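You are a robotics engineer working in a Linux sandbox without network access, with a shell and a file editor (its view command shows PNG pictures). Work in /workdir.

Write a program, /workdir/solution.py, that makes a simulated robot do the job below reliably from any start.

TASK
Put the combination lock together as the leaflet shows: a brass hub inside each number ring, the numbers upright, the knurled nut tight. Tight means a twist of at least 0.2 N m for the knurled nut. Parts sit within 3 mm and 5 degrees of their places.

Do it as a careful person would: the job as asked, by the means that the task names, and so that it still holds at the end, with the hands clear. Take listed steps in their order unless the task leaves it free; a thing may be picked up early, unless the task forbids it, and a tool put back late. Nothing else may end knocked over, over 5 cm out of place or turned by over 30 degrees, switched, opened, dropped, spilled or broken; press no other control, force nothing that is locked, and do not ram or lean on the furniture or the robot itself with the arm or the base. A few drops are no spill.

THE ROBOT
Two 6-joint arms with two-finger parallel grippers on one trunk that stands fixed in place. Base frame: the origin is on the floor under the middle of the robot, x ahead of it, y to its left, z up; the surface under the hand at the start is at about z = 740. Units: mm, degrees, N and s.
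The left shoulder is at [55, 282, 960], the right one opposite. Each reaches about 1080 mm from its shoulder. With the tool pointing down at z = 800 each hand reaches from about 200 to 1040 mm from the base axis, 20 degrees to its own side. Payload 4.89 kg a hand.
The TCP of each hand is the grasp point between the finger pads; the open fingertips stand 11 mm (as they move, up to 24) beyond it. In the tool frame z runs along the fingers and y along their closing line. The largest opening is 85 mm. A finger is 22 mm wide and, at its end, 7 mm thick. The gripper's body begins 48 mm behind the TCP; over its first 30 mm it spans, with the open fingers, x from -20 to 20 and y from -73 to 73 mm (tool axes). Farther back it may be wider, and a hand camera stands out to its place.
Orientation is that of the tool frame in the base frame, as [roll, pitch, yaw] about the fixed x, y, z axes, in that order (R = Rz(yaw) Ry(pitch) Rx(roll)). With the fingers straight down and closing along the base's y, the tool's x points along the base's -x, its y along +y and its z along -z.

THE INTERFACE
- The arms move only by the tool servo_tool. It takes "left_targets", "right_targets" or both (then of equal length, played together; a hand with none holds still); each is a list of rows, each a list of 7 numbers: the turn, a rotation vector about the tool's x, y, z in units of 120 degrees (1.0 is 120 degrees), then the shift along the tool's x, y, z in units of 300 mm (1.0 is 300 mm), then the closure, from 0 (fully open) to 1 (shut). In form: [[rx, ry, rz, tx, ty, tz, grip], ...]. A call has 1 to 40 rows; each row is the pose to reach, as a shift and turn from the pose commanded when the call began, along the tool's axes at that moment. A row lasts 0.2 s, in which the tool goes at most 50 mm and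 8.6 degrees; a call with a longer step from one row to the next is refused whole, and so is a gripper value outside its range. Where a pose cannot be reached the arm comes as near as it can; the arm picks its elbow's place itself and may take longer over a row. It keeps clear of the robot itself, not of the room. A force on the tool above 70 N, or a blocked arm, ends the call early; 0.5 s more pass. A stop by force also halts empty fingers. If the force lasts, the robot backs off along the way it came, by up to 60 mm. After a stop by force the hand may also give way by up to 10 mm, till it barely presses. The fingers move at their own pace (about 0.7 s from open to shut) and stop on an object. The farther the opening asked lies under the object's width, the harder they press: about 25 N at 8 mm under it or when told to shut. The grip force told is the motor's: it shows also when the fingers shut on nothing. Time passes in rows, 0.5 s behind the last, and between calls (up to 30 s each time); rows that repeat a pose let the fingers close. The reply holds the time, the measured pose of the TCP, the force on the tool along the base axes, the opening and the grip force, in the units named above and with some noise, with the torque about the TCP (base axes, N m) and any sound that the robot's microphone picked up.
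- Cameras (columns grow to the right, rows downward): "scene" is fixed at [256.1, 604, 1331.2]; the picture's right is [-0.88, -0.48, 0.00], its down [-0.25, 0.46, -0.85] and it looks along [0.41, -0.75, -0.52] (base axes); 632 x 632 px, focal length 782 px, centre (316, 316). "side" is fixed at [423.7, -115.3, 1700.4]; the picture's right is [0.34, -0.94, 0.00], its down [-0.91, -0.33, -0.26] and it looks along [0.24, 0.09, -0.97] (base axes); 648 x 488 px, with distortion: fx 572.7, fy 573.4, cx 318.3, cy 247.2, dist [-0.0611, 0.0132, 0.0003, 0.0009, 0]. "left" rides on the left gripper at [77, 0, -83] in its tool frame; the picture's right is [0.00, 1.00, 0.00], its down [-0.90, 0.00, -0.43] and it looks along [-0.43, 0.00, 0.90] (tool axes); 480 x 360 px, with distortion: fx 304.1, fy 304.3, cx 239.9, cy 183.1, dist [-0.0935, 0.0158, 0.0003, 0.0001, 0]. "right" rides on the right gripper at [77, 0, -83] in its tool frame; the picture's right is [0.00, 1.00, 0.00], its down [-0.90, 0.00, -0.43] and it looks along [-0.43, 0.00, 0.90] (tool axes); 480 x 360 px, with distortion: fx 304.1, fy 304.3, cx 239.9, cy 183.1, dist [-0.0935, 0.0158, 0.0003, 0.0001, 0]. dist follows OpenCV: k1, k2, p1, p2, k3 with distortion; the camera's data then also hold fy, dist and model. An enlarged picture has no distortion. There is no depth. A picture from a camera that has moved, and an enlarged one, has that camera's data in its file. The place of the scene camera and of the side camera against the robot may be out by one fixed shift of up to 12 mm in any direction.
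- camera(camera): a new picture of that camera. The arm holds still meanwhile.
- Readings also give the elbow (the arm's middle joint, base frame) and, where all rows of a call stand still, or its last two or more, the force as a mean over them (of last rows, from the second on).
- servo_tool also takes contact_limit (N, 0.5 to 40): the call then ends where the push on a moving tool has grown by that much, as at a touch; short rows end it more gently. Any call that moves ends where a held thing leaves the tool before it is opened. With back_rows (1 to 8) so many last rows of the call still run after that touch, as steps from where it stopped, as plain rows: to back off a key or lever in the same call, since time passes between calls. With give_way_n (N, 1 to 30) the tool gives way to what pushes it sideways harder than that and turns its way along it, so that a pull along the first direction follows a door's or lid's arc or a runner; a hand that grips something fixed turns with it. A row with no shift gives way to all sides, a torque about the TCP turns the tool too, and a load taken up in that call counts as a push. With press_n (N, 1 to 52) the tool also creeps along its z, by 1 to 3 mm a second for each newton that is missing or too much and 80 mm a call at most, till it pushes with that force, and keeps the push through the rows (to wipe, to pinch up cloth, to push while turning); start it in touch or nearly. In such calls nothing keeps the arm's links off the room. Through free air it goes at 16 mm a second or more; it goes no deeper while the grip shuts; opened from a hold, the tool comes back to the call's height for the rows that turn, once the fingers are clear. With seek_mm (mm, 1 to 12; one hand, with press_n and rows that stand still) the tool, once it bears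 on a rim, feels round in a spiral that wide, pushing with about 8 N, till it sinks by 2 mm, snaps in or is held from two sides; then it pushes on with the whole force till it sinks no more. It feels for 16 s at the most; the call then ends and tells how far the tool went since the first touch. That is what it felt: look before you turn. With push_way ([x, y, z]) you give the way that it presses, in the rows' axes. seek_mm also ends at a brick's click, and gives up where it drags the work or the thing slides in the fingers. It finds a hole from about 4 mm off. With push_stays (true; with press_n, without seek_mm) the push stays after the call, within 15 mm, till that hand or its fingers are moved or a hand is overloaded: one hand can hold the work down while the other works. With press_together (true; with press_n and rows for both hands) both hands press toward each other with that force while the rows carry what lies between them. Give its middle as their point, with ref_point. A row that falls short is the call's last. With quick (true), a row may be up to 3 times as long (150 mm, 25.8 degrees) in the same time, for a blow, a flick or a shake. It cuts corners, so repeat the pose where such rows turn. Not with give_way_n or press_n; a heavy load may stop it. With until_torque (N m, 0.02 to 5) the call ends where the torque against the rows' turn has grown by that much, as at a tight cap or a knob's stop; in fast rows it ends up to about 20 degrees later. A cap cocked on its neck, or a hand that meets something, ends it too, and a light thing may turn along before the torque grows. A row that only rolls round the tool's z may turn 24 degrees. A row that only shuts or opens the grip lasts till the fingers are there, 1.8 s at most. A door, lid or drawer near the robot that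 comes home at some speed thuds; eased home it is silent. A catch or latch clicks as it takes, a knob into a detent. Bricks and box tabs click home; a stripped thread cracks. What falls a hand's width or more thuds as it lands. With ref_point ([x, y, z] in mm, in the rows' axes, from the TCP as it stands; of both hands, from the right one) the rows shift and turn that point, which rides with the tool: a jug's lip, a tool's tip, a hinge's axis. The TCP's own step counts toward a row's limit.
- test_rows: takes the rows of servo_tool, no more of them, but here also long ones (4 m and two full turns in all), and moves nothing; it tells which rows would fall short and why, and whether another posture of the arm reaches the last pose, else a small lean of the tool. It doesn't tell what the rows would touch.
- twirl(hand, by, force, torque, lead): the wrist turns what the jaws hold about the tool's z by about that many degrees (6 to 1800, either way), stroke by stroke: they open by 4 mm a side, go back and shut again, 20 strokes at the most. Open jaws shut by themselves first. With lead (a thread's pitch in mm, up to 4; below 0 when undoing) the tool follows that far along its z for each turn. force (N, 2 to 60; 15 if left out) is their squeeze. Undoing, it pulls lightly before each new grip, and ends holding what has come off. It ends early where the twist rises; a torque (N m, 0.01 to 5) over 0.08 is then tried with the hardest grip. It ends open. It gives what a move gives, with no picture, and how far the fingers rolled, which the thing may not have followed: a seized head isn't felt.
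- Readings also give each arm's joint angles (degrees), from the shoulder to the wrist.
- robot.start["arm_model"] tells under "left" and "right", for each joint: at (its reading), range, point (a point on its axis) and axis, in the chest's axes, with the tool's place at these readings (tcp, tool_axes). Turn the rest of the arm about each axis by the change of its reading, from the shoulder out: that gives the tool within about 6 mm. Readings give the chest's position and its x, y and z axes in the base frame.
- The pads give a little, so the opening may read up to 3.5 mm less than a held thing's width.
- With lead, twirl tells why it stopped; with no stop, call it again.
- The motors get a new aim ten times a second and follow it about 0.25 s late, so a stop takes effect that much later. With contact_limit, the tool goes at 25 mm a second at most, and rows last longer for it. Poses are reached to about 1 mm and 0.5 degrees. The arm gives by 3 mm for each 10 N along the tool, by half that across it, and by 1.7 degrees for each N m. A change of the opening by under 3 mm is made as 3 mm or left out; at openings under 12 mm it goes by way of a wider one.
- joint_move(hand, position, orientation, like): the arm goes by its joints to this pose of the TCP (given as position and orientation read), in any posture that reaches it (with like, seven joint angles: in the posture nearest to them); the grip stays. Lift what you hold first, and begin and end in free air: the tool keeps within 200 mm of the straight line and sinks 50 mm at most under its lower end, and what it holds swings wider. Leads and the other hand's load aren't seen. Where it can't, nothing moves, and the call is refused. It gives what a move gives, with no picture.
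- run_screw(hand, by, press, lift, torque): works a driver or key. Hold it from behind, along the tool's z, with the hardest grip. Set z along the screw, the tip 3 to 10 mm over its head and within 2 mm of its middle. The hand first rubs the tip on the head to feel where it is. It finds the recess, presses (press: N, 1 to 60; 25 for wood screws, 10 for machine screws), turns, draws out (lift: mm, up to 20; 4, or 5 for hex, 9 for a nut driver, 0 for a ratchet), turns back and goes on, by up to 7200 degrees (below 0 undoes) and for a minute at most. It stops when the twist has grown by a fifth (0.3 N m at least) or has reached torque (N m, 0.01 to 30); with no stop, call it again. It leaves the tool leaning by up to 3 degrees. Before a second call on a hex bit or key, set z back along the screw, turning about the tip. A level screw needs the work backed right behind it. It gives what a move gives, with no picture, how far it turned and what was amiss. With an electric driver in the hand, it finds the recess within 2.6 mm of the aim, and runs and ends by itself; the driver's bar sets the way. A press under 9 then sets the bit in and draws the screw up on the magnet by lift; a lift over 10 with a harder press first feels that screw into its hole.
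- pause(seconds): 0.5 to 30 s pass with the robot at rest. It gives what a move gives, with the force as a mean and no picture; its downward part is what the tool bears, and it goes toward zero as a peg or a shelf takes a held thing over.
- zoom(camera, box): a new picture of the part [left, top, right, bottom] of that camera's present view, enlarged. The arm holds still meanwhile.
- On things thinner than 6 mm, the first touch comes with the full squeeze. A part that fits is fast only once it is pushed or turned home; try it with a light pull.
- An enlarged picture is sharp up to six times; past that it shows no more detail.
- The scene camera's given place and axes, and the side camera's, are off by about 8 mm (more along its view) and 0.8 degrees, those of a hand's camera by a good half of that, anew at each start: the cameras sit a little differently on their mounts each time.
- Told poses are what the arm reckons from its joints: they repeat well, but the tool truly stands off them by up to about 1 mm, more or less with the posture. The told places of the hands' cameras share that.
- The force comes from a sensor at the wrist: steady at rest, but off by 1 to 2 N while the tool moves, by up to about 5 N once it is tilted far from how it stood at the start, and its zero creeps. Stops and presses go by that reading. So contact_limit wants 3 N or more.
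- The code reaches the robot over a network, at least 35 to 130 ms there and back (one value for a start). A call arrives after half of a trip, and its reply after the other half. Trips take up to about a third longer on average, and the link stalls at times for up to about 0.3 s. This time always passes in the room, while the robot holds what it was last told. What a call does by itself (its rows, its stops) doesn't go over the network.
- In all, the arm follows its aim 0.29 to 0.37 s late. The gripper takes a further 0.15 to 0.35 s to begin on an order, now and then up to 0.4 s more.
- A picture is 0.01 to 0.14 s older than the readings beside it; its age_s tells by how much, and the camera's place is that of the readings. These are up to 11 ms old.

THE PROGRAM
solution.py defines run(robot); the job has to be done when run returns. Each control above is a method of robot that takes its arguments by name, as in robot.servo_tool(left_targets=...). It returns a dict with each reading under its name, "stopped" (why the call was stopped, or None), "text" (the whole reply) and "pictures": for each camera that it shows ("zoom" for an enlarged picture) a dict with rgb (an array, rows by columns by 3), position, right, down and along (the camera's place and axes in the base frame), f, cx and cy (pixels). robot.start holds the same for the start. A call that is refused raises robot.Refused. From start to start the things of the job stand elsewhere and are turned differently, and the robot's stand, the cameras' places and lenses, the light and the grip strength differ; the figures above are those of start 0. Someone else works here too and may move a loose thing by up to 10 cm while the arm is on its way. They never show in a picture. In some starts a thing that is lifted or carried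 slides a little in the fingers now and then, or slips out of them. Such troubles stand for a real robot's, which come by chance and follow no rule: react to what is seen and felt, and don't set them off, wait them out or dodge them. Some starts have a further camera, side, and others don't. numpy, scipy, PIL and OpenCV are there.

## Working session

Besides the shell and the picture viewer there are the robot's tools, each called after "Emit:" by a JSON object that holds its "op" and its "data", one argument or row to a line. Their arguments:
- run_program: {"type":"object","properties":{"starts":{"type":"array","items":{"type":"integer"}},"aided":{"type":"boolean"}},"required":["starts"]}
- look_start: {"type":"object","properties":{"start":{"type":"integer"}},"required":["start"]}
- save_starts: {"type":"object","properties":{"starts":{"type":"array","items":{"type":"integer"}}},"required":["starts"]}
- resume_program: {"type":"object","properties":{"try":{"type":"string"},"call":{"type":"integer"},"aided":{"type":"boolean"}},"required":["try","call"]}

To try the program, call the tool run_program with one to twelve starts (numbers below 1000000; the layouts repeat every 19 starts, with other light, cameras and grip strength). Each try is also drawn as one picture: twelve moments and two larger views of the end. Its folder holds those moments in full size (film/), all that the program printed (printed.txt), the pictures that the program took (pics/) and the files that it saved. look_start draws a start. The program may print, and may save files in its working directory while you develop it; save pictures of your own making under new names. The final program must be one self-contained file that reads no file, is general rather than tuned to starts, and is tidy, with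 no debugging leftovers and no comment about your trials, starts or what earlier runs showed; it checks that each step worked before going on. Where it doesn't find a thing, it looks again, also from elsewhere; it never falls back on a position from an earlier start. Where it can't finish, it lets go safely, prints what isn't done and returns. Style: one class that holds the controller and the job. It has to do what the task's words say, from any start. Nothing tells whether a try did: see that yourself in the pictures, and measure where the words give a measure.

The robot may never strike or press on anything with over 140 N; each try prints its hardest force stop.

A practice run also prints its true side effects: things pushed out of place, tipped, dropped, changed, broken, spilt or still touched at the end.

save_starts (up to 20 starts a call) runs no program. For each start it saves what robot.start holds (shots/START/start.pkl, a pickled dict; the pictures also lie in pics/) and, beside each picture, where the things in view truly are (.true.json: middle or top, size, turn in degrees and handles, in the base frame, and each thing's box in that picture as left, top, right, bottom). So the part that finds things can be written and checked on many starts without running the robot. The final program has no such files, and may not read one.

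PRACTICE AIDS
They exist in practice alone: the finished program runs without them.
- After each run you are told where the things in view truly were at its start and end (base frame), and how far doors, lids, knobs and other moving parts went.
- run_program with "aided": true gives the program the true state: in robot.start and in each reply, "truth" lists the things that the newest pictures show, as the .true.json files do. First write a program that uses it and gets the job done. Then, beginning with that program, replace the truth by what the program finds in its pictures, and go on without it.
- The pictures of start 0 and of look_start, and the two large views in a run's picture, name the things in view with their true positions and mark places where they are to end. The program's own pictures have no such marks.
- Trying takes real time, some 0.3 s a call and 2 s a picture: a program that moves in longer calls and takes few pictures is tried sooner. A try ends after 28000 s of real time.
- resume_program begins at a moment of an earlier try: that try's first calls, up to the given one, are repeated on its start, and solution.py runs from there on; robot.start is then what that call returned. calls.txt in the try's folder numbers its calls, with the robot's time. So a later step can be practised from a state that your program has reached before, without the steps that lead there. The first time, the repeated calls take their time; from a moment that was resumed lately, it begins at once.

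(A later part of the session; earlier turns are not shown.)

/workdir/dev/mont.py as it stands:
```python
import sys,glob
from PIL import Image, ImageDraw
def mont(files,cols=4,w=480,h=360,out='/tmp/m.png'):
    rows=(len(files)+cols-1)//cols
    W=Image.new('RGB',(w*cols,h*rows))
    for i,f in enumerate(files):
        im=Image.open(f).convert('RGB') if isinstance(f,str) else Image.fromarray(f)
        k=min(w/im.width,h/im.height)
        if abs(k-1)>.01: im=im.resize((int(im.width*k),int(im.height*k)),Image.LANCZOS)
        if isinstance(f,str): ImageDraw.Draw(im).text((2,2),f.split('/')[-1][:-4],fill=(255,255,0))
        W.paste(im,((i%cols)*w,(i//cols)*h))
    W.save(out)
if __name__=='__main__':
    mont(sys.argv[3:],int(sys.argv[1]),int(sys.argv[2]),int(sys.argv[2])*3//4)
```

Emit:
{"op": "run_program", "data": {
  "starts": [1,3,5,6,9,12,16,17]
}}

```text
start 1: the program ran to its end; ended at 2092 s after 866 calls; force stops 0; side effects: none; picture: runs/023_start1/film.png
truly, at the start (base frame, mm): brass hub middle [684.0, 125.0, 754.0], turned -60.0 degrees; number ring middle [568.0, -93.0, 754.0], turned 1.0 degrees; brass hub middle [659.0, -85.0, 754.0], turned 55.0 degrees; number ring middle [749.0, 133.0, 745.0], turned -61.0 degrees; brass hub middle [747.0, 71.0, 745.0], turned -61.0 degrees; number ring middle [646.0, 67.0, 754.0], turned 10.0 degrees; brass hub middle [680.0, 1.0, 754.0], turned -136.0 degrees; number ring middle [737.0, -26.0, 750.0], turned -141.0 degrees; thrust washer middle [520.0, 55.0, 759.0], turned -90.0 degrees; end collar middle [526.0, 206.0, 755.0], turned 147.0 degrees; knurled nut middle [544.0, -164.0, 756.0], turned -45.0 degrees; lock barrel middle [615.0, -20.0, 808.0], turned -90.0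 degrees; lock board middle [600.0, -20.0, 757.0], turned -90.0 degrees; yellow t-shirt middle [673.0, -471.0, 772.0], its own corners (two of the hem, then the upper outer ends) [[594.0, -475.0, 741.0], [666.0, -467.0, 741.0], [722.0, -569.0, 741.0], [618.0, -394.0, 741.0]], the middle of its top edge [757.0, -493.0, 745.0], 20% lying open; lock leaflet middle [884.0, -20.0, 873.0], turned -90.0 degrees
truly, at the end (base frame, mm): brass hub middle [600.0, -20.0, 815.0], turned -33.0 degrees; number ring middle [601.0, -21.0, 815.0], turned -40.0 degrees; brass hub middle [600.0, -20.0, 826.0], turned 60.0 degrees; number ring middle [601.0, -20.0, 804.0], turned -64.0 degrees; brass hub middle [600.0, -20.0, 804.0], turned -72.0 degrees; number ring middle [601.0, -21.0, 826.0], turned 26.0 degrees; brass hub middle [600.0, -20.0, 837.0], turned -43.0 degrees; number ring middle [600.0, -21.0, 837.0], turned -164.0 degrees; thrust washer middle [601.0, -20.0, 844.0], turned 145.0 degrees; end collar middle [600.0, -20.0, 851.0], turned 10.0 degrees; knurled nut middle [600.0, -20.0, 864.0], turned 37.0 degrees; yellow t-shirt middle [673.0, -471.0, 772.0], its own corners (two of the hem, then the upper outer ends) [[594.0, -475.0, 741.0], [666.0, -467.0, 741.0], [722.0, -569.0, 741.0], [618.0, -394.0, 741.0]], the middle of its top edge [757.0, -493.0, 745.0], 20% lying open; new gear middle [540.0, -750.0, 767.0], turned -90.0 degrees
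Trouble: injected.
Trouble: injected.
Trouble: injected.
Trouble: injected.
Trouble: stopped in row 3 (left hand): the held thing left the tool; the commanded pose is now the measured one.
Trouble: injected.
Trouble: injected.
Trouble: injected.
Trouble: no hub was found that can be gripped.
Trouble: injected.
Trouble: injected.
Trouble: injected.
Trouble: stopped in row 4 (right hand): the held thing left the tool; the commanded pose is now the measured one.
Trouble: injected.
Trouble: the nut only spun round and was taken off again.
The lock is put together and the nut is tight.

start 3: the program ran to its end; ended at 2648 s after 1061 calls; force stops 0; side effects: none; picture: runs/023_start3/film.png
truly, at the start (base frame, mm): brass hub middle [622.0, -56.0, 754.0], turned 106.0 degrees; number ring middle [725.0, -15.0, 753.0], turned 132.0 degrees; brass hub middle [605.0, -96.0, 754.0], turned -61.0 degrees; number ring middle [606.0, 307.0, 754.0], turned -178.0 degrees; brass hub middle [746.0, -75.0, 745.0], turned 81.0 degrees; number ring middle [723.0, 229.0, 754.0], turned 82.0 degrees; brass hub middle [706.0, 112.0, 754.0], turned 142.0 degrees; number ring middle [639.0, 243.0, 754.0], turned 13.0 degrees; thrust washer middle [520.0, 205.0, 759.0], turned -90.0 degrees; end collar middle [525.0, 103.0, 755.0], turned 100.0 degrees; knurled nut middle [434.0, 85.0, 747.0], turned 78.0 degrees; yellow t-shirt middle [673.0, -321.0, 772.0], its own corners (two of the hem, then the upper outer ends) [[594.0, -325.0, 741.0], [666.0, -317.0, 741.0], [722.0, -419.0, 741.0], [618.0, -244.0, 741.0]], the middle of its top edge [757.0, -343.0, 745.0], 20% lying open; lock barrel middle [615.0, 130.0, 808.0], turned -90.0 degrees; lock board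 middle [600.0, 130.0, 757.0], turned -90.0 degrees; lock leaflet middle [884.0, 130.0, 873.0], turned -90.0 degrees
truly, at the end (base frame, mm): brass hub middle [600.0, 130.0, 826.0], turned 46.0 degrees; number ring middle [779.0, -21.0, 757.0], turned 80.0 degrees; brass hub middle [610.0, -78.0, 759.0], turned -16.0 degrees; number ring middle [600.0, 130.0, 804.0], turned -177.0 degrees; brass hub middle [600.0, 130.0, 804.0], turned 68.0 degrees; number ring middle [601.0, 130.0, 815.0], turned 80.0 degrees; brass hub middle [600.0, 130.0, 815.0], turned 123.0 degrees; number ring middle [600.0, 130.0, 826.0], turned -68.0 degrees; thrust washer middle [520.0, 205.0, 759.0], turned -90.0 degrees; end collar middle [525.0, 103.0, 755.0], turned 100.0 degrees; knurled nut middle [434.0, 85.0, 747.0], turned 78.0 degrees; new gear middle [540.0, -600.0, 767.0], turned -90.0 degrees; yellow t-shirt middle [673.0, -321.0, 772.0], its own corners (two of the hem, then the upper outer ends) [[594.0, -325.0, 741.0], [666.0, -317.0, 741.0], [722.0, -419.0, 741.0], [618.0, -244.0, 741.0]], the middle of its top edge [757.0, -343.0, 745.0], 20% lying open; scrap tray middle [680.0, -560.0, 752.0], turned -90.0 degrees; cover plate middle [505.0, -787.0, 747.0], turned -90.0 degrees
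Trouble: injected.
Trouble: injected.
Trouble: the hub is no longer where it was.
Trouble: injected.
Trouble: injected.
Trouble: injected.
Trouble: the fingers met something beside the hub.
Trouble: the fingers met something beside the hub.
Trouble: the fingers met something beside the hub.
Trouble: the fingers met something beside the hub.
Trouble: injected.
Trouble: injected.
Trouble: no hub was found that can be gripped.
Trouble: no hub was found that can be gripped.
Trouble: no hub was found that can be gripped.
Not done. Still to be put on: hub, ring, washer, collar, nut

start 5: the program ran to its end; ended at 1129 s after 528 calls; force stops 0; side effects: none; picture: runs/023_start5/film.png
truly, at the start (base frame, mm): brass hub middle [647.0, 37.0, 754.0], turned 29.0 degrees; number ring middle [705.0, -77.0, 754.0], turned -177.0 degrees; brass hub middle [782.0, -145.0, 745.0], turned -97.0 degrees; number ring middle [746.0, 38.0, 754.0], turned 171.0 degrees; brass hub middle [695.0, 85.0, 754.0], turned 106.0 degrees; number ring middle [625.0, -123.0, 754.0], turned -161.0 degrees; brass hub middle [714.0, -148.0, 754.0], turned -80.0 degrees; number ring middle [695.0, 174.0, 754.0], turned 83.0 degrees; thrust washer middle [570.0, 55.0, 759.0], turned -90.0 degrees; end collar middle [487.0, -84.0, 746.0], turned 103.0 degrees; knurled nut middle [490.0, 135.0, 747.0], turned -101.0 degrees; lock barrel middle [665.0, -20.0, 808.0], turned -90.0 degrees; yellow t-shirt middle [723.0, -471.0, 772.0], its own corners (two of the hem, then the upper outer ends) [[644.0, -475.0, 741.0], [716.0, -467.0, 741.0], [772.0, -569.0, 741.0], [668.0, -394.0, 741.0]], the middle of its top edge [807.0, -493.0, 745.0], 20% lying open; lock board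 middle [650.0, -20.0, 757.0], turned -90.0 degrees
truly, at the end (base frame, mm): brass hub middle [650.0, -20.0, 837.0], turned -91.0 degrees; number ring middle [650.0, -19.0, 837.0], turned -170.0 degrees; brass hub middle [650.0, -20.0, 826.0], turned -12.0 degrees; number ring middle [650.0, -20.0, 826.0], turned 144.0 degrees; brass hub middle [650.0, -20.0, 815.0], turned 111.0 degrees; number ring middle [651.0, -20.0, 804.0], turned -159.0 degrees; brass hub middle [650.0, -20.0, 804.0], turned -81.0 degrees; number ring middle [651.0, -20.0, 815.0], turned 66.0 degrees; thrust washer middle [650.0, -20.0, 844.0], turned 155.0 degrees; end collar middle [650.0, -20.0, 851.0], turned 110.0 degrees; knurled nut middle [650.0, -20.0, 864.0], turned 173.0 degrees; yellow t-shirt middle [723.0, -471.0, 772.0], its own corners (two of the hem, then the upper outer ends) [[644.0, -475.0, 741.0], [716.0, -467.0, 741.0], [772.0, -569.0, 741.0], [668.0, -394.0, 741.0]], the middle of its top edge [807.0, -493.0, 745.0], 20% lying open; new gear middle [590.0, -750.0, 767.0], turned -90.0 degrees
Trouble: injected.
Trouble: the ring is no longer where it was.
Trouble: injected.
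Trouble: injected.
Trouble: injected.
Trouble: injected.
Trouble: injected.
Trouble: injected.
Trouble: injected.
Trouble: injected.
Trouble: injected.
Trouble: injected.
The lock is put together and the nut is tight.

start 6: the program ran to its end; ended at 947 s after 481 calls; force stops 0; side effects: none; picture: runs/023_start6/film.png
truly, at the start (base frame, mm): brass hub middle [742.0, 100.0, 754.0], turned 65.0 degrees; number ring middle [697.0, 165.0, 754.0], turned 60.0 degrees; brass hub middle [662.0, -145.0, 754.0], turned 86.0 degrees; number ring middle [786.0, 20.0, 754.0], turned 101.0 degrees; brass hub middle [848.0, 140.0, 745.0], turned 132.0 degrees; number ring middle [816.0, 87.0, 754.0], turned 16.0 degrees; brass hub middle [847.0, -13.0, 745.0], turned -150.0 degrees; number ring middle [800.0, 233.0, 754.0], turned -1.0 degrees; thrust washer middle [620.0, 105.0, 759.0], turned -90.0 degrees; end collar middle [610.0, 281.0, 755.0], turned -49.0 degrees; knurled nut middle [496.0, 60.0, 747.0], turned -53.0 degrees; lock barrel middle [715.0, 30.0, 808.0], turned -90.0 degrees; lock board middle [700.0, 30.0, 757.0], turned -90.0 degrees; yellow t-shirt middle [773.0, -421.0, 772.0], its own corners (two of the hem, then the upper outer ends) [[694.0, -425.0, 741.0], [766.0, -417.0, 741.0], [822.0, -519.0, 741.0], [718.0, -344.0, 741.0]], the middle of its top edge [857.0, -443.0, 745.0], 20% lying open
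truly, at the end (base frame, mm): brass hub middle [700.0, 30.0, 815.0], turned 51.0 degrees; number ring middle [700.0, 30.0, 815.0], turned 67.0 degrees; brass hub middle [700.0, 30.0, 826.0], turned 58.0 degrees; number ring middle [700.0, 30.0, 826.0], turned 76.0 degrees; brass hub middle [700.0, 30.0, 804.0], turned 133.0 degrees; number ring middle [701.0, 30.0, 804.0], turned 17.0 degrees; brass hub middle [700.0, 30.0, 837.0], turned 177.0 degrees; number ring middle [700.0, 31.0, 837.0], turned -10.0 degrees; thrust washer middle [700.0, 30.0, 844.0], turned -96.0 degrees; end collar middle [700.0, 30.0, 851.0], turned -51.0 degrees; knurled nut middle [700.0, 30.0, 864.0], turned -131.0 degrees; new gear middle [640.0, -700.0, 767.0], turned -90.0 degrees; yellow t-shirt middle [773.0, -421.0, 772.0], its own corners (two of the hem, then the upper outer ends) [[694.0, -425.0, 741.0], [766.0, -417.0, 741.0], [822.0, -519.0, 741.0], [718.0, -344.0, 741.0]], the middle of its top edge [857.0, -443.0, 745.0], 20% lying open
Trouble: injected.
Trouble: injected.
Trouble: injected.
Trouble: stopped in row 7 (left hand): the held thing left the tool; the commanded pose is now the measured one.
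Trouble: injected.
Trouble: injected.
Trouble: injected.
Trouble: injected.
Trouble: injected.
Trouble: injected.
Trouble: injected.
Trouble: stopped in row 6 (left hand): the held thing left the tool; the commanded pose is now the measured one.
Trouble: injected.
The lock is put together and the nut is tight.

start 9: the program ran to its end; ended at 1254 s after 667 calls; force stops 0; side effects: none; picture: runs/023_start9/film.png
truly, at the start (base frame, mm): brass hub middle [708.0, 15.0, 754.0], turned -72.0 degrees; number ring middle [570.0, -8.0, 754.0], turned 84.0 degrees; brass hub middle [666.0, 25.0, 754.0], turned 64.0 degrees; number ring middle [718.0, 123.0, 754.0], turned -116.0 degrees; brass hub middle [727.0, 183.0, 750.0], turned 114.0 degrees; number ring middle [695.0, 276.0, 754.0], turned 167.0 degrees; brass hub middle [610.0, 218.0, 754.0], turned 58.0 degrees; number ring middle [594.0, 305.0, 754.0], turned 98.0 degrees; thrust washer middle [520.0, 155.0, 759.0], turned -90.0 degrees; end collar middle [374.0, 20.0, 746.0], turned -146.0 degrees; knurled nut middle [517.0, -4.0, 756.0], turned 73.0 degrees; lock leaflet middle [867.0, 164.0, 873.0], turned -91.0 degrees; lock barrel middle [615.0, 80.0, 808.0], turned -90.0 degrees; lock board middle [600.0, 80.0, 757.0], turned -90.0 degrees
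truly, at the end (base frame, mm): brass hub middle [600.0, 80.0, 826.0], turned -157.0 degrees; number ring middle [600.0, 80.0, 826.0], turned 90.0 degrees; brass hub middle [600.0, 80.0, 804.0], turned 69.0 degrees; number ring middle [741.0, 101.0, 745.0], turned -111.0 degrees; brass hub middle [613.0, 200.0, 759.0], turned 90.0 degrees; number ring middle [601.0, 80.0, 804.0], turned 167.0 degrees; brass hub middle [601.0, 80.0, 815.0], turned 87.0 degrees; number ring middle [601.0, 79.0, 815.0], turned 101.0 degrees; thrust washer middle [520.0, 155.0, 759.0], turned -90.0 degrees; end collar middle [374.0, 20.0, 746.0], turned -146.0 degrees; knurled nut middle [517.0, -4.0, 756.0], turned 73.0 degrees; new gear middle [540.0, -650.0, 767.0], turned -90.0 degrees; yellow t-shirt middle [673.0, -371.0, 772.0], its own corners (two of the hem, then the upper outer ends) [[594.0, -375.0, 741.0], [666.0, -367.0, 741.0], [722.0, -469.0, 741.0], [618.0, -294.0, 741.0]], the middle of its top edge [757.0, -393.0, 745.0], 20% lying open; scrap tray middle [680.0, -610.0, 752.0], turned -90.0 degrees
Trouble: injected.
Trouble: injected.
Trouble: injected.
Trouble: injected.
Trouble: injected.
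Trouble: injected.
Trouble: injected.
Trouble: no hub was found that can be gripped.
Not done. Still to be put on: hub, ring, washer, collar, nut

start 12: the program ran to its end; ended at 1482 s after 682 calls; force stops 0; side effects: none; picture: runs/023_start12/film.png
truly, at the start (base frame, mm): brass hub middle [615.0, -69.0, 754.0], turned 1.0 degrees; number ring middle [781.0, 109.0, 751.0], turned -169.0 degrees; brass hub middle [682.0, 91.0, 754.0], turned -7.0 degrees; number ring middle [638.0, 44.0, 754.0], turned -12.0 degrees; brass hub middle [759.0, -126.0, 754.0], turned -51.0 degrees; number ring middle [750.0, -2.0, 754.0], turned 163.0 degrees; brass hub middle [792.0, -55.0, 745.0], turned 42.0 degrees; number ring middle [795.0, 207.0, 745.0], turned 163.0 degrees; thrust washer middle [570.0, 55.0, 759.0], turned -90.0 degrees; end collar middle [496.0, -229.0, 746.0], turned 163.0 degrees; knurled nut middle [455.0, -88.0, 747.0], turned 179.0 degrees; yellow t-shirt middle [723.0, -471.0, 772.0], its own corners (two of the hem, then the upper outer ends) [[644.0, -475.0, 741.0], [716.0, -467.0, 741.0], [772.0, -569.0, 741.0], [668.0, -394.0, 741.0]], the middle of its top edge [807.0, -493.0, 745.0], 20% lying open; lock barrel middle [665.0, -20.0, 808.0], turned -90.0 degrees; lock board middle [650.0, -20.0, 757.0], turned -90.0 degrees; lock leaflet middle [934.0, -20.0, 873.0], turned -90.0 degrees
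truly, at the end (base frame, mm): brass hub middle [650.0, -20.0, 826.0], turned 103.0 degrees; number ring middle [650.0, -20.0, 815.0], turned -171.0 degrees; brass hub middle [650.0, -20.0, 815.0], turned 8.0 degrees; number ring middle [649.0, -19.0, 837.0], turned -158.0 degrees; brass hub middle [650.0, -20.0, 837.0], turned -69.0 degrees; number ring middle [650.0, -20.0, 804.0], turned 173.0 degrees; brass hub middle [650.0, -20.0, 804.0], turned 41.0 degrees; number ring middle [650.0, -20.0, 826.0], turned 112.0 degrees; thrust washer middle [650.0, -19.0, 844.0], turned -135.0 degrees; end collar middle [650.0, -19.0, 851.0], turned 140.0 degrees; knurled nut middle [650.0, -20.0, 864.0], turned 147.0 degrees; yellow t-shirt middle [723.0, -471.0, 772.0], its own corners (two of the hem, then the upper outer ends) [[644.0, -475.0, 741.0], [716.0, -467.0, 741.0], [772.0, -569.0, 741.0], [668.0, -394.0, 741.0]], the middle of its top edge [807.0, -493.0, 745.0], 20% lying open; new gear middle [590.0, -750.0, 767.0], turned -90.0 degrees
Trouble: injected.
Trouble: injected.
Trouble: injected.
Trouble: injected.
Trouble: injected.
Trouble: injected.
Trouble: injected.
Trouble: the ring is hemmed in.
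Trouble: no ring was found that can be gripped.
Trouble: injected.
Trouble: injected.
Trouble: the washer is no longer where it was.
Trouble: the washer lay too flat to be gripped and was slid to the board's edge.
Trouble: injected.
Trouble: injected.
The lock is put together and the nut is tight.

start 16: the program ran to its end; ended at 1548 s after 653 calls; force stops 0; side effects: none; picture: runs/023_start16/film.png
truly, at the start (base frame, mm): brass hub middle [581.0, -144.0, 754.0], turned 146.0 degrees; number ring middle [641.0, 175.0, 754.0], turned -22.0 degrees; brass hub middle [713.0, 52.0, 754.0], turned -130.0 degrees; number ring middle [649.0, 292.0, 754.0], turned 93.0 degrees; brass hub middle [633.0, -123.0, 754.0], turned 66.0 degrees; number ring middle [571.0, 134.0, 754.0], turned -90.0 degrees; brass hub middle [740.0, -48.0, 745.0], turned -4.0 degrees; number ring middle [568.0, 264.0, 754.0], turned -159.0 degrees; thrust washer middle [520.0, 155.0, 759.0], turned -90.0 degrees; end collar middle [417.0, 156.0, 746.0], turned 96.0 degrees; knurled nut middle [559.0, -82.0, 756.0], turned -131.0 degrees; yellow t-shirt middle [673.0, -370.0, 772.0], its own corners (two of the hem, then the upper outer ends) [[594.0, -375.0, 741.0], [666.0, -366.0, 741.0], [722.0, -469.0, 741.0], [618.0, -294.0, 741.0]], the middle of its top edge [757.0, -393.0, 745.0], 20% lying open; lock barrel middle [614.0, 80.0, 808.0], turned -90.0 degrees; lock leaflet middle [872.0, 83.0, 873.0], turned -92.0 degrees; lock board middle [600.0, 80.0, 757.0], turned -90.0 degrees
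truly, at the end (base frame, mm): brass hub middle [601.0, 80.0, 804.0], turned 145.0 degrees; number ring middle [601.0, 80.0, 815.0], turned -32.0 degrees; brass hub middle [600.0, 80.0, 837.0], turned -128.0 degrees; number ring middle [601.0, 80.0, 826.0], turned 95.0 degrees; brass hub middle [600.0, 80.0, 826.0], turned 60.0 degrees; number ring middle [600.0, 80.0, 837.0], turned -68.0 degrees; brass hub middle [601.0, 80.0, 815.0], turned -7.0 degrees; number ring middle [601.0, 80.0, 804.0], turned -160.0 degrees; thrust washer middle [600.0, 80.0, 844.0], turned -128.0 degrees; end collar middle [600.0, 80.0, 851.0], turned -157.0 degrees; knurled nut middle [600.0, 80.0, 864.0], turned -4.0 degrees; new gear middle [540.0, -650.0, 767.0], turned -90.0 degrees; yellow t-shirt middle [673.0, -370.0, 772.0], its own corners (two of the hem, then the upper outer ends) [[594.0, -375.0, 741.0], [666.0, -366.0, 741.0], [722.0, -469.0, 741.0], [618.0, -294.0, 741.0]], the middle of its top edge [757.0, -393.0, 745.0], 20% lying open; scrap tray middle [680.0, -610.0, 752.0], turned -90.0 degrees
Trouble: injected.
Trouble: injected.
Trouble: injected.
Trouble: injected.
Trouble: injected.
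Trouble: injected.
Trouble: injected.
Trouble: injected.
Trouble: injected.
Trouble: the washer lay too flat to be gripped and was slid to the board's edge.
Trouble: injected.
Trouble: stopped in row 7 (right hand): the held thing left the tool; the commanded pose is now the measured one.
Trouble: injected.
Trouble: the nut only spun round and was taken off again.
The lock is put together and the nut is tight.

start 17: the program ran to its end; ended at 1118 s after 543 calls; force stops 0; side effects: none; picture: runs/023_start17/film.png
truly, at the start (base frame, mm): brass hub middle [667.0, -44.0, 754.0], turned -153.0 degrees; number ring middle [662.0, 99.0, 754.0], turned 165.0 degrees; brass hub middle [739.0, -74.0, 745.0], turned 89.0 degrees; number ring middle [717.0, 103.0, 754.0], turned 89.0 degrees; brass hub middle [745.0, 52.0, 745.0], turned -97.0 degrees; number ring middle [598.0, -25.0, 754.0], turned 25.0 degrees; brass hub middle [732.0, -128.0, 750.0], turned 88.0 degrees; number ring middle [748.0, 168.0, 745.0], turned 5.0 degrees; thrust washer middle [520.0, 105.0, 759.0], turned -90.0 degrees; end collar middle [426.0, 190.0, 746.0], turned -40.0 degrees; knurled nut middle [436.0, -1.0, 747.0], turned 148.0 degrees; yellow t-shirt middle [673.0, -421.0, 772.0], its own corners (two of the hem, then the upper outer ends) [[594.0, -425.0, 741.0], [666.0, -417.0, 741.0], [722.0, -519.0, 741.0], [618.0, -344.0, 741.0]], the middle of its top edge [757.0, -443.0, 745.0], 20% lying open; lock barrel middle [615.0, 30.0, 808.0], turned -90.0 degrees; lock board middle [600.0, 30.0, 757.0], turned -90.0 degrees; lock leaflet middle [884.0, 30.0, 873.0], turned -90.0 degrees
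truly, at the end (base frame, mm): brass hub middle [600.0, 30.0, 815.0], turned -159.0 degrees; number ring middle [600.0, 30.0, 815.0], turned 147.0 degrees; brass hub middle [600.0, 30.0, 804.0], turned 87.0 degrees; number ring middle [600.0, 29.0, 804.0], turned 88.0 degrees; brass hub middle [600.0, 30.0, 826.0], turned -126.0 degrees; number ring middle [600.0, 30.0, 826.0], turned 112.0 degrees; brass hub middle [600.0, 30.0, 837.0], turned 20.0 degrees; number ring middle [600.0, 30.0, 837.0], turned 22.0 degrees; thrust washer middle [600.0, 30.0, 844.0], turned 155.0 degrees; end collar middle [600.0, 30.0, 851.0], turned -18.0 degrees; knurled nut middle [600.0, 30.0, 864.0], turned 156.0 degrees; yellow t-shirt middle [673.0, -421.0, 772.0], its own corners (two of the hem, then the upper outer ends) [[594.0, -425.0, 741.0], [666.0, -417.0, 741.0], [722.0, -519.0, 741.0], [618.0, -344.0, 741.0]], the middle of its top edge [757.0, -443.0, 745.0], 20% lying open; new gear middle [540.0, -700.0, 767.0], turned -90.0 degrees; scrap tray middle [680.0, -660.0, 752.0], turned -90.0 degrees
Trouble: the hub is no longer where it was.
Trouble: injected.
Trouble: injected.
Trouble: injected.
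Trouble: injected.
Trouble: injected.
Trouble: injected.
Trouble: injected.
Trouble: injected.
Trouble: injected.
Trouble: injected.
Trouble: injected.
The lock is put together and the nut is tight.
```

```bash
cd /workdir; echo "#### 9"; awk '/STEP 6/{f=1} f' runs/023_start9/log.txt | grep -E 'FAULT|EXC|SURVEY|plan |CONFIRM|ID examine|HELD|result|relook|RELEASE' | cut -c1-175 | head -42
```

```text
#### 9
[309|566s|713] plan hub [725.76 183.12 751.29] left cost 10.9 yaw 10 lean -7 in hand [-0.41 -0.   23.47] 0.3s
[313|576s|720] locate relook hub z96 [726.73 183.1  750.9 ] d [ 0.97 -0.02 -0.39] tilt [52.26  8.18] score 0.68 8 0.3s 
[313|576s|721] plan hub [726.73 183.1  750.9 ] left cost 11.3 yaw 10 lean -7 in hand [-0.46  0.   23.85] 0.3s
[318|584s|726] FAULT toss hub [724.49 184.37 879.31]
[320|587s|728] EXC RuntimeError('injected') 
[320|587s|728] RELEASE hub over seat [123.26 104.34  42.14] F [0.9, 0.5, 0.6]
[328|600s|755] ID examine hub z100 [725.15 144.89 749.95] d [ 0.87  0.28 -0.02] tilt [-89.16   0.24] score 0.52 1 0s left
[331|608s|760] CONFIRM hub [725.15 144.89 749.95] True
[331|608s|760] SURVEY [('washer', 518, 155, 759, 0), ('collar', 375, 21, 746, 0), ('nut', 518, -3, 757, 0), ('ring', 726, 121, 752, 22), ('ring', 739, 100, 746, 0), ('hub', 72
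[331|608s|761] plan hub [725.15 144.89 749.95] NONE
[334|612s|772] ID examine hub z102 [725.17 145.07 749.96] d [0.02 0.17 0.  ] tilt [-89.14   0.09] score 0.49 1 0s left
[337|620s|776] CONFIRM hub [725.17 145.07 749.96] True
[337|620s|777] plan hub [725.17 145.07 749.96] NONE
[337|620s|777] EXC RuntimeError('no hub was found that can be gripped') 
[353|648s|817] ID examine hub z113 [725.19 144.83 749.96] d [0.79 0.49 0.01] tilt [-89.17   0.17] score 0.51 1 0s left
[356|656s|822] CONFIRM hub [725.19 144.83 749.96] True
[370|686s|871] ID examine nut z123 [517.87  -4.14 756.91] d [ 0.96  0.59 -1.04] tilt [-0.24  0.05] score 0.59 1 0s right
[370|686s|871] SURVEY [('ring', 739, 100, 746, 0), ('hub', 725, 145, 750, 90), ('washer', 518, 154, 759, 0), ('collar', 375, 20, 746, 0), ('nut', 518, -4, 757, 0)] missing []
[370|686s|872] plan hub [725.19 144.83 749.96] NONE
[373|693s|883] ID examine hub z124 [724.96 145.07 749.93] d [-0.23  0.24 -0.02] tilt [89.39 -0.26] score 0.51 1 0s left
[376|701s|889] CONFIRM hub [724.96 145.07 749.93] True
[376|701s|889] plan hub [724.96 145.07 749.93] left cost 18.3 yaw -0 lean 38 in hand [ 8.7  -0.   21.25] 0.3s
[380|708s|895] locate relook hub z126 [725.16 145.47 750.39] d [0.21 0.4  0.46] tilt [89.54 -0.38] score 0.48 8 0.3s 
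[380|708s|896] plan hub [725.16 145.47 750.39] left cost 16.5 yaw -0 lean 45 in hand [ 7.57  0.   21.9 ] 0.3s
[384|714s|901] locate relook hub z127 [724.74 145.33 750.47] d [-0.43 -0.14  0.08] tilt [89.55 -0.45] score 0.50 8 0.3s 
[384|714s|901] plan hub [724.74 145.33 750.47] left cost 23.6 yaw -0 lean 15 in hand [ 8.61  0.   22.63] 0.3s
[388|720s|907] locate relook hub z128 [725.12 145.33 750.02] d [ 0.39  0.01 -0.45] tilt [89.5  -0.28] score 0.40 8 0.3s 
[388|720s|908] plan hub [725.12 145.33 750.02] left cost 16.9 yaw -0 lean 45 in hand [ 7.83  0.   22.17] 0.4s
[399|742s|928] RELEASE hub over seat [ 70.12 119.77 -78.6 ] F [-1.2, 0.9, -0.8]
[403|748s|944] ID examine hub z129 [671.16 199.12 758.88] d [-0.27 -0.68  3.51] tilt [-89.73   0.26] score 0.61 1 0s left
[406|756s|950] CONFIRM hub [671.16 199.12 758.88] True
[406|756s|950] result False
[406|756s|950] plan hub [671.16 199.12 758.88] left cost 8.2 yaw -0 lean 45 in hand [ 2.8  -0.   21.14] 0.1s
[410|763s|955] locate relook hub z131 [670.97 199.56 759.45] d [-0.19  0.44  0.57] tilt [89.95 -0.03] score 0.78 8 0.4s 
[410|763s|955] plan hub [670.97 199.56 759.45] left cost 8.0 yaw -0 lean 45 in hand [ 1.4   0.   21.74] 0.1s
[418|778s|967] RELEASE hub over seat [ 50.56 119.72 -78.02] F [-1.2, 1.1, -1.0]
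[422|784s|983] ID examine hub z132 [652.17 199.02 758.88] d [ 0.73 -0.81  3.5 ] tilt [-89.95   0.04] score 0.59 1 0s left
[425|793s|987] CONFIRM hub [652.17 199.02 758.88] True
[425|793s|987] result False
[425|793s|987] plan hub [652.17 199.02 758.88] left cost 9.0 yaw -0 lean -30 in hand [-0.41  0.   21.06] 0.1s
[429|799s|991] locate relook hub z134 [652.2  199.6  756.38] d [ 0.03  0.57 -2.5 ] tilt [89.56  0.28] score 0.45 8 0.3s 
[429|799s|991] plan hub [652.2  199.6  756.38] left cost 9.7 yaw 0 lean 45 in hand [ 5.57  0.   21.91] 0.1s
```

```bash
cd /workdir; echo "#### 3"; awk '/STEP 4/{f=1} f' runs/023_start3/log.txt | grep -E 'FAULT|EXC|SURVEY|plan .*hub|CONFIRM hub \[6|ID .* hub .*\[6[01]|HELD|result|relook|met|as was' | cut -c1-185 | head -60
```

```text
#### 3
[253|468s|600] plan hub [605.26 -95.08 754.81] right cost 0.3 yaw 20 lean -0 in hand [ 0.    0.   20.34] 0.1s
[253|468s|600] plan hub [622.54 -55.04 755.27] right cost 0.3 yaw 20 lean -0 in hand [ 0.    0.   20.34] 0.2s
[257|476s|606] locate relook hub z81 [606.2  -95.77 754.62] d [ 0.94 -0.69 -0.19] tilt [-0.03  0.12] score 0.76 8 0.3s 
[257|476s|606] plan hub [606.2  -95.77 754.62] right cost 0.3 yaw 20 lean -0 in hand [ 0.    0.   20.34] 0.1s
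[262|484s|614] FAULT toss hub [606.18 -93.59 855.03]
[264|488s|616] EXC RuntimeError('injected') 
[278|515s|656] ID identify hub z88 [614.29 -71.43 759.83] d [1.09 4.34 8.54] tilt [-16.21 -39.29] score 0.41 1 0s left
[287|540s|686] SURVEY [('collar', 525, 104, 755, 0), ('washer', 520, 206, 760, 0), ('nut', 434, 87, 750, 0), ('ring', 726, -14, 753, 26), ('hub', 623, -55, 755, 0), ('ring', 590, 265, 7
[287|540s|686] plan hub [622.54 -55.04 755.27] right cost 0.1 yaw -0 lean -0 in hand [ 0.    0.   20.34] 0.1s
[291|552s|692] locate relook hub z93 [623.59 -55.53 754.65] d [ 1.05 -0.49 -0.62] tilt [-0.02  0.  ] score 0.62 8 0.2s 
[291|552s|693] plan hub [623.59 -55.53 754.65] right cost 0.1 yaw -0 lean -0 in hand [ 0.    0.   20.34] 0.1s
[293|555s|695] EXC RuntimeError('the fingers met something beside the hub') 
[317|595s|774] ID identify hub z108 [614.13 -71.07 759.83] d [1.93 5.76 8.54] tilt [-16.14 -39.2 ] score 0.43 1 0s left
[326|626s|799] SURVEY [('ring', 591, 265, 766, 90), ('collar', 525, 103, 755, 0), ('washer', 520, 205, 760, 0), ('nut', 434, 86, 750, 0), ('hub', 622, -55, 756, 0), ('ring', 726, -15, 7
[326|626s|799] plan hub [622.47 -55.47 755.83] right cost 0.4 yaw -30 lean -0 in hand [ 0.    0.   20.34] 0.1s
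[330|639s|806] locate relook hub z113 [624.21 -55.11 754.58] d [ 1.74  0.35 -1.25] tilt [-0.16  0.15] score 0.69 8 0.3s 
[330|639s|806] plan hub [624.21 -55.11 754.58] right cost 0.4 yaw -30 lean -0 in hand [ 0.    0.   20.34] 0.1s
[332|642s|808] EXC RuntimeError('the fingers met something beside the hub') 
[356|683s|880] ID identify hub z128 [614.99 -69.96 759.84] d [2.08 5.76 8.55] tilt [-18.08 -38.24] score 0.41 1 0s left
[365|712s|910] SURVEY [('ring', 590, 265, 766, 90), ('collar', 525, 103, 755, 0), ('washer', 520, 205, 761, 0), ('nut', 434, 86, 750, 0), ('hub', 623, -55, 756, 0), ('ring', 726, -15, 7
[365|712s|910] plan hub [622.92 -54.66 755.68] right cost 0.4 yaw 30 lean -0 in hand [ 0.    0.   20.34] 0.1s
[369|724s|921] locate relook hub z133 [623.21 -54.74 754.65] d [ 0.28 -0.08 -1.03] tilt [0.07 0.22] score 0.57 8 0.4s 
[369|724s|921] plan hub [623.21 -54.74 754.65] right cost 0.4 yaw 30 lean -0 in hand [ 0.    0.   20.34] 0.2s
[371|728s|924] EXC RuntimeError('the fingers met something beside the hub') 
[395|772s|1009] ID identify hub z148 [614.75 -69.99 759.82] d [2.19 5.68 8.53] tilt [-17.9  -38.13] score 0.39 1 0s left
[404|806s|1043] SURVEY [('ring', 591, 265, 766, 90), ('collar', 526, 103, 755, 0), ('washer', 520, 205, 761, 0), ('nut', 434, 86, 750, 0), ('hub', 623, -55, 756, 0), ('ring', 726, -15, 
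[404|806s|1044] plan hub [622.87 -54.53 755.65] right cost 0.7 yaw -60 lean -0 in hand [ 0.    0.   20.34] 0.2s
[408|819s|1053] locate relook hub z153 [624.87 -54.81 754.91] d [ 2.   -0.28 -0.74] tilt [-0.1  -0.12] score 0.64 8 0.4s 
[408|819s|1053] plan hub [624.87 -54.81 754.91] right cost 0.7 yaw -60 lean -0 in hand [ 0.    0.   20.34] 0.1s
[410|822s|1055] EXC RuntimeError('the fingers met something beside the hub') 
[434|865s|1142] ID identify hub z168 [614.79 -70.26 759.82] d [2.09 5.9  8.53] tilt [-18.02 -38.04] score 0.43 1 0s left
[443|897s|1171] SURVEY [('ring', 591, 265, 767, 90), ('collar', 525, 103, 755, 0), ('washer', 520, 205, 761, 0), ('nut', 434, 86, 750, 0), ('hub', 623, -55, 755, 0), ('ring', 726, -15, 
[443|897s|1171] plan hub [622.81 -54.81 755.26] right cost 0.7 yaw 60 lean -0 in hand [ 0.    0.   20.34] 0.1s
[447|910s|1178] locate relook hub z173 [623.06 -54.86 754.59] d [ 0.25 -0.05 -0.67] tilt [0.23 0.26] score 0.59 8 0.3s 
[447|910s|1178] plan hub [623.06 -54.86 754.59] right cost 0.7 yaw 60 lean -0 in hand [ 0.    0.   20.34] 0.1s
[454|921s|1185] HELD hub True [-0.15  0.   20.81] -> [-1.22  0.   20.63] lean 0.4 -> -0.6 roll 0.8 below -2.2 gap 20.9
[461|931s|1194] result True
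[464|936s|1197] locate relook ring z177 [726.93 -14.91 752.12] d [ 1.38  0.44 -0.73] tilt [26.19  0.14] score 0.66 8 0.3s 
[469|944s|1202] FAULT toss ring [728.99 -14.21 889.7 ]
[471|948s|1204] EXC RuntimeError('injected') 
[497|998s|1266] SURVEY [('ring', 591, 265, 767, 90), ('collar', 525, 103, 755, 0), ('washer', 520, 205, 761, 0), ('nut', 434, 86, 750, 0), ('ring', 779, -21, 757, 89)] missing ['hub']
[500|1008s|1271] locate relook ring z191 [590.7  265.13 765.95] d [ 0.2   0.   -0.55] tilt [89.73  0.23] score 0.62 8 0.2s 
[504|1016s|1275] locate relook ring z192 [590.63 265.11 766.2 ] d [-0.08 -0.02  0.25] tilt [-89.4   -0.05] score 0.56 8 0.3s 
[516|1038s|1293] result False
[519|1043s|1296] locate relook ring z194 [571.55 269.05 754.89] d [ 0.15 -0.08  0.04] tilt [-0.01  0.03] score 0.74 8 0.3s 
[526|1054s|1304] HELD ring True [ 0.52  0.   19.11] -> [ 0.51  0.   19.21] lean -0.1 -> -0.3 roll -0.2 below -1.9 gap 33.1
[533|1064s|1313] result True
[577|1189s|1489] ID identify hub z220 [613.21 -76.38 758.51] d [ 0.3  -3.4   7.22] tilt [-28.14 -61.86] score 0.53 1 0s right
[616|1334s|1678] ID identify hub z248 [612.25 -76.16 759.67] d [-5.26  0.39  8.38] tilt [-27.74 -62.26] score 0.42 1 0s left
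[632|1376s|1732] ID identify hub z257 [610.71 -75.57 758.82] d [-2.89  1.47  7.54] tilt [28.18 61.82] score 0.53 1 0s left
[638|1397s|1754] ID identify hub z260 [613.54 -76.46 758.52] d [1.21 3.54 7.23] tilt [28.3 61.7] score 0.47 1 0s right
[641|1411s|1774] ID examine hub z262 [613.19 -76.11 758.49] d [-0.35  0.34 -0.03] tilt [28.39 61.61] score 0.48 1 0s right
[644|1420s|1780] CONFIRM hub [613.19 -76.11 758.49] True
[644|1420s|1780] SURVEY [('collar', 525, 103, 755, 0), ('washer', 520, 205, 761, 0), ('nut', 434, 86, 750, 0), ('ring', 779, -21, 757, 89), ('hub', 613, -76, 758, 90)] missing []
[644|1420s|1780] plan hub [613.19 -76.11 758.49] right cost 8.8 yaw 62 lean 45 in hand [ 2.79 -0.   21.13] 0.1s
[648|1426s|1784] locate relook hub z264 [611.79 -76.93 758.72] d [-1.4  -0.82  0.23] tilt [28.17 61.83] score 0.62 8 0.3s 
[648|1426s|1784] plan hub [611.79 -76.93 758.72] right cost 8.6 yaw 62 lean 45 in hand [ 1.63 -0.   21.97] 0.1s
[653|1435s|1791] FAULT toss hub [609.91 -77.07 850.93]
[655|1438s|1792] EXC RuntimeError('injected') 
[669|1466s|1826] ID identify hub z271 [610.33 -77.94 758.86] d [0.17 2.07 7.57] tilt [-16.45 -73.54] score 0.45 1 0s left
```

```bash
cd /workdir; echo "#### 9"; awk '/^\[429\|/{f=1} f' runs/023_start9/log.txt | grep -E 'plan |ID examine|HELD' | awk '!/plan/ || NR%2==0' | cut -c1-130 | head -16; echo "#### 3"; awk '/^\[669\|/{f=1} f' runs/023_start3/log.txt | grep -E 'EXC|CONFIRM hub \[6|ID .* hub .*\[6[01]|none examine.*\[6[01]' | cut -c1-150 | head -24; cd runs/023_start3; python /workdir/dev/mont.py 4 390 $(ls o088* o113* o271* 2>/dev/null) $(ls pics/*zoom.png | sed -n '88p;271p;264p') $(ls ../023_start9/pics/*zoom.png | sed -n '100p;131p;134p;135p')
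```

```text
#### 9
[433|806s|998] plan hub [652.19 199.43 759.35] left cost 8.0 yaw 0 lean 45 in hand [ 1.47 -0.   21.81] 0.1s
[445|828s|1027] ID examine hub z136 [631.5  199.4  758.88] d [ 0.06 -0.48  3.5 ] tilt [-89.95   0.03] score 0.58 1 0s left
[448|837s|1033] plan hub [631.5  199.4  758.88] left cost 8.2 yaw -0 lean 45 in hand [ 2.8  -0.   21.14] 0.1s
[464|864s|1066] ID examine hub z139 [611.81 199.4  758.89] d [ 0.38 -0.51  3.51] tilt [-89.56   0.43] score 0.57 1 0s left
[471|879s|1074] plan hub [611.69 199.88 759.22] left cost 8.0 yaw -0 lean 45 in hand [ 1.57  0.   21.9 ] 0.1s
[483|901s|1096] ID examine hub z142 [610.95 199.53 758.88] d [-0.49 -0.38  3.5 ] tilt [-89.62   0.38] score 0.61 1 0s left
[486|909s|1100] plan hub [610.95 199.53 758.88] left cost 8.2 yaw -0 lean 45 in hand [ 2.8  -0.   21.14] 0.1s
[502|937s|1126] ID examine hub z145 [611.78 199.27 758.88] d [ 0.34 -0.64  3.5 ] tilt [-89.94  -0.05] score 0.58 1 0s left
[509|952s|1135] plan hub [611.66 199.71 759.28] left cost 8.0 yaw 0 lean 45 in hand [ 1.52  0.   21.86] 0.1s
[521|973s|1159] ID examine hub z148 [612.13 199.39 758.89] d [ 0.69 -0.52  3.51] tilt [-89.72   0.26] score 0.58 1 0s left
[524|982s|1163] plan hub [612.13 199.39 758.89] left cost 8.3 yaw -0 lean -38 in hand [-1.07  0.   21.74] 0.1s
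[532|997s|1173] plan hub [612.15 199.93 759.5 ] left cost 8.0 yaw -0 lean 45 in hand [ 1.37  0.   21.7 ] 0.1s
[544|1018s|1193] ID examine hub z152 [611.82 199.3  758.89] d [ 0.38 -0.61  3.51] tilt [-89.77   0.22] score 0.59 1 0s left
[547|1026s|1197] plan hub [611.82 199.3  758.89] left cost 8.2 yaw -0 lean 45 in hand [ 2.8   0.   21.14] 0.1s
[563|1055s|1226] ID examine hub z155 [612.34 198.84 758.92] d [ 0.9  -1.07  3.55] tilt [-89.78  -0.21] score 0.59 1 0s left
[570|1069s|1236] plan hub [612.23 199.11 759.32] left cost 8.0 yaw 0 lean 45 in hand [ 1.49 -0.   21.83] 0.1s
#### 3
[669|1466s|1826] ID identify hub z271 [610.33 -77.94 758.86] d [0.17 2.07 7.57] tilt [-16.45 -73.54] score 0.45 1 0s left
[672|1478s|1838] ID examine hub z272 [611.63 -78.18 758.57] d [ 1.3  -0.24 -0.29] tilt [16.5  73.46] score 0.40 1 0s right
[679|1492s|1861] ID identify hub z276 [609.96 -78.22 758.83] d [10.2  -0.98  7.54] tilt [-16.26 -73.73] score 0.49 1 0s left
[682|1509s|1873] ID examine hub z277 [611.77 -78.06 758.57] d [ 1.81  0.16 -0.26] tilt [16.53 73.44] score 0.40 1 0s right
[717|1615s|2017] ID identify hub z293 [611.88 -78.07 758.51] d [ 0.05 -2.97  7.22] tilt [16.18 73.81] score 0.49 1 0s right
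[732|1702s|2132] ID examine hub z306 [611.7  -78.07 758.56] d [-0.18  0.01  0.05] tilt [16.54 73.43] score 0.40 1 0s right
[756|1761s|2207] ID identify hub z321 [609.91 -77.74 762.18] d [-5.14 -0.13 10.89] tilt [-16.11 -73.88] score 0.44 1 0s left
[759|1772s|2218] ID examine hub z322 [611.6  -77.98 758.56] d [ 1.69 -0.24 -3.62] tilt [-16.52 -73.45] score 0.39 1 0s right
[772|1801s|2254] ID identify hub z330 [609.01 -76.88 759.73] d [-2.76  1.64  8.44] tilt [16.23 73.77] score 0.55 1 0s left
[775|1813s|2263] ID examine hub z331 [611.79 -78.16 758.55] d [ 2.78 -1.28 -1.18] tilt [16.55 73.43] score 0.38 1 0s right
[778|1820s|2272] ID identify hub z333 [612.37 -78.21 758.49] d [1.36 2.97 7.21] tilt [15.94 74.06] score 0.52 1 0s right
[781|1832s|2289] ID examine hub z335 [611.92 -78.34 758.56] d [-0.45 -0.13  0.07] tilt [16.47 73.5 ] score 0.40 1 0s right
[781|1832s|2289] EXC RuntimeError('no hub was found that can be gripped') 
[784|1839s|2297] ID thorough hub z337 [602.4  123.49 874.83] d [ 1.82 -6.28  2.85] tilt [29.77 -0.56] score 0.07 21 0.2s REJ
[784|1839s|2297] ID thorough hub z337 [600.31 123.94 880.19] d [-0.26 -5.83  3.22] tilt [  2.03 -25.27] score 0.06 21 0.2s REJ
[787|1844s|2303] ID thorough hub z339 [606.98 129.51 855.57] d [ 6.41 -0.25  3.59] tilt [23.03 14.33] score 0.13 21 0.2s REJ
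[787|1844s|2303] ID thorough hub z339 [606.13 128.19 856.9 ] d [ 5.55 -1.58 -0.08] tilt [22.98 11.09] score 0.12 21 0.2s REJ
[787|1844s|2304] ID thorough hub z339 [607.76 128.66 880.08] d [ 7.19 -1.11  3.1 ] tilt [22.   -0.23] score 0.08 21 0.3s REJ
[790|1850s|2309] ID thorough hub z341 [600.1  132.07 835.41] d [-0.47  2.3  -1.56] tilt [-18.03  14.73] score 0.19 21 0.3s REJ
[790|1850s|2310] ID thorough hub z341 [600.35 132.59 835.63] d [-0.22  2.82 -6.34] tilt [-23.09   9.46] score 0.21 21 0.3s REJ
[790|1850s|2310] ID thorough hub z341 [607.15 131.3  857.02] d [6.58 1.53 5.05] tilt [ 22.66 -14.59] score 0.13 21 0.3s REJ
[790|1850s|2310] ID thorough hub z341 [607.74 131.37 857.6 ] d [7.16 1.6  0.63] tilt [ 12.01 -17.57] score 0.13 21 0.3s REJ
[790|1850s|2311] ID thorough hub z341 [607.63 131.5  857.77] d [ 7.06  1.73 -4.2 ] tilt [ 12.06 -17.56] score 0.13 21 0.3s REJ
[790|1850s|2312] ID thorough hub z341 [608.38 125.29 877.16] d [ 7.81 -4.47  0.19] tilt [21.74  0.62] score 0.10 21 0.3s REJ
```

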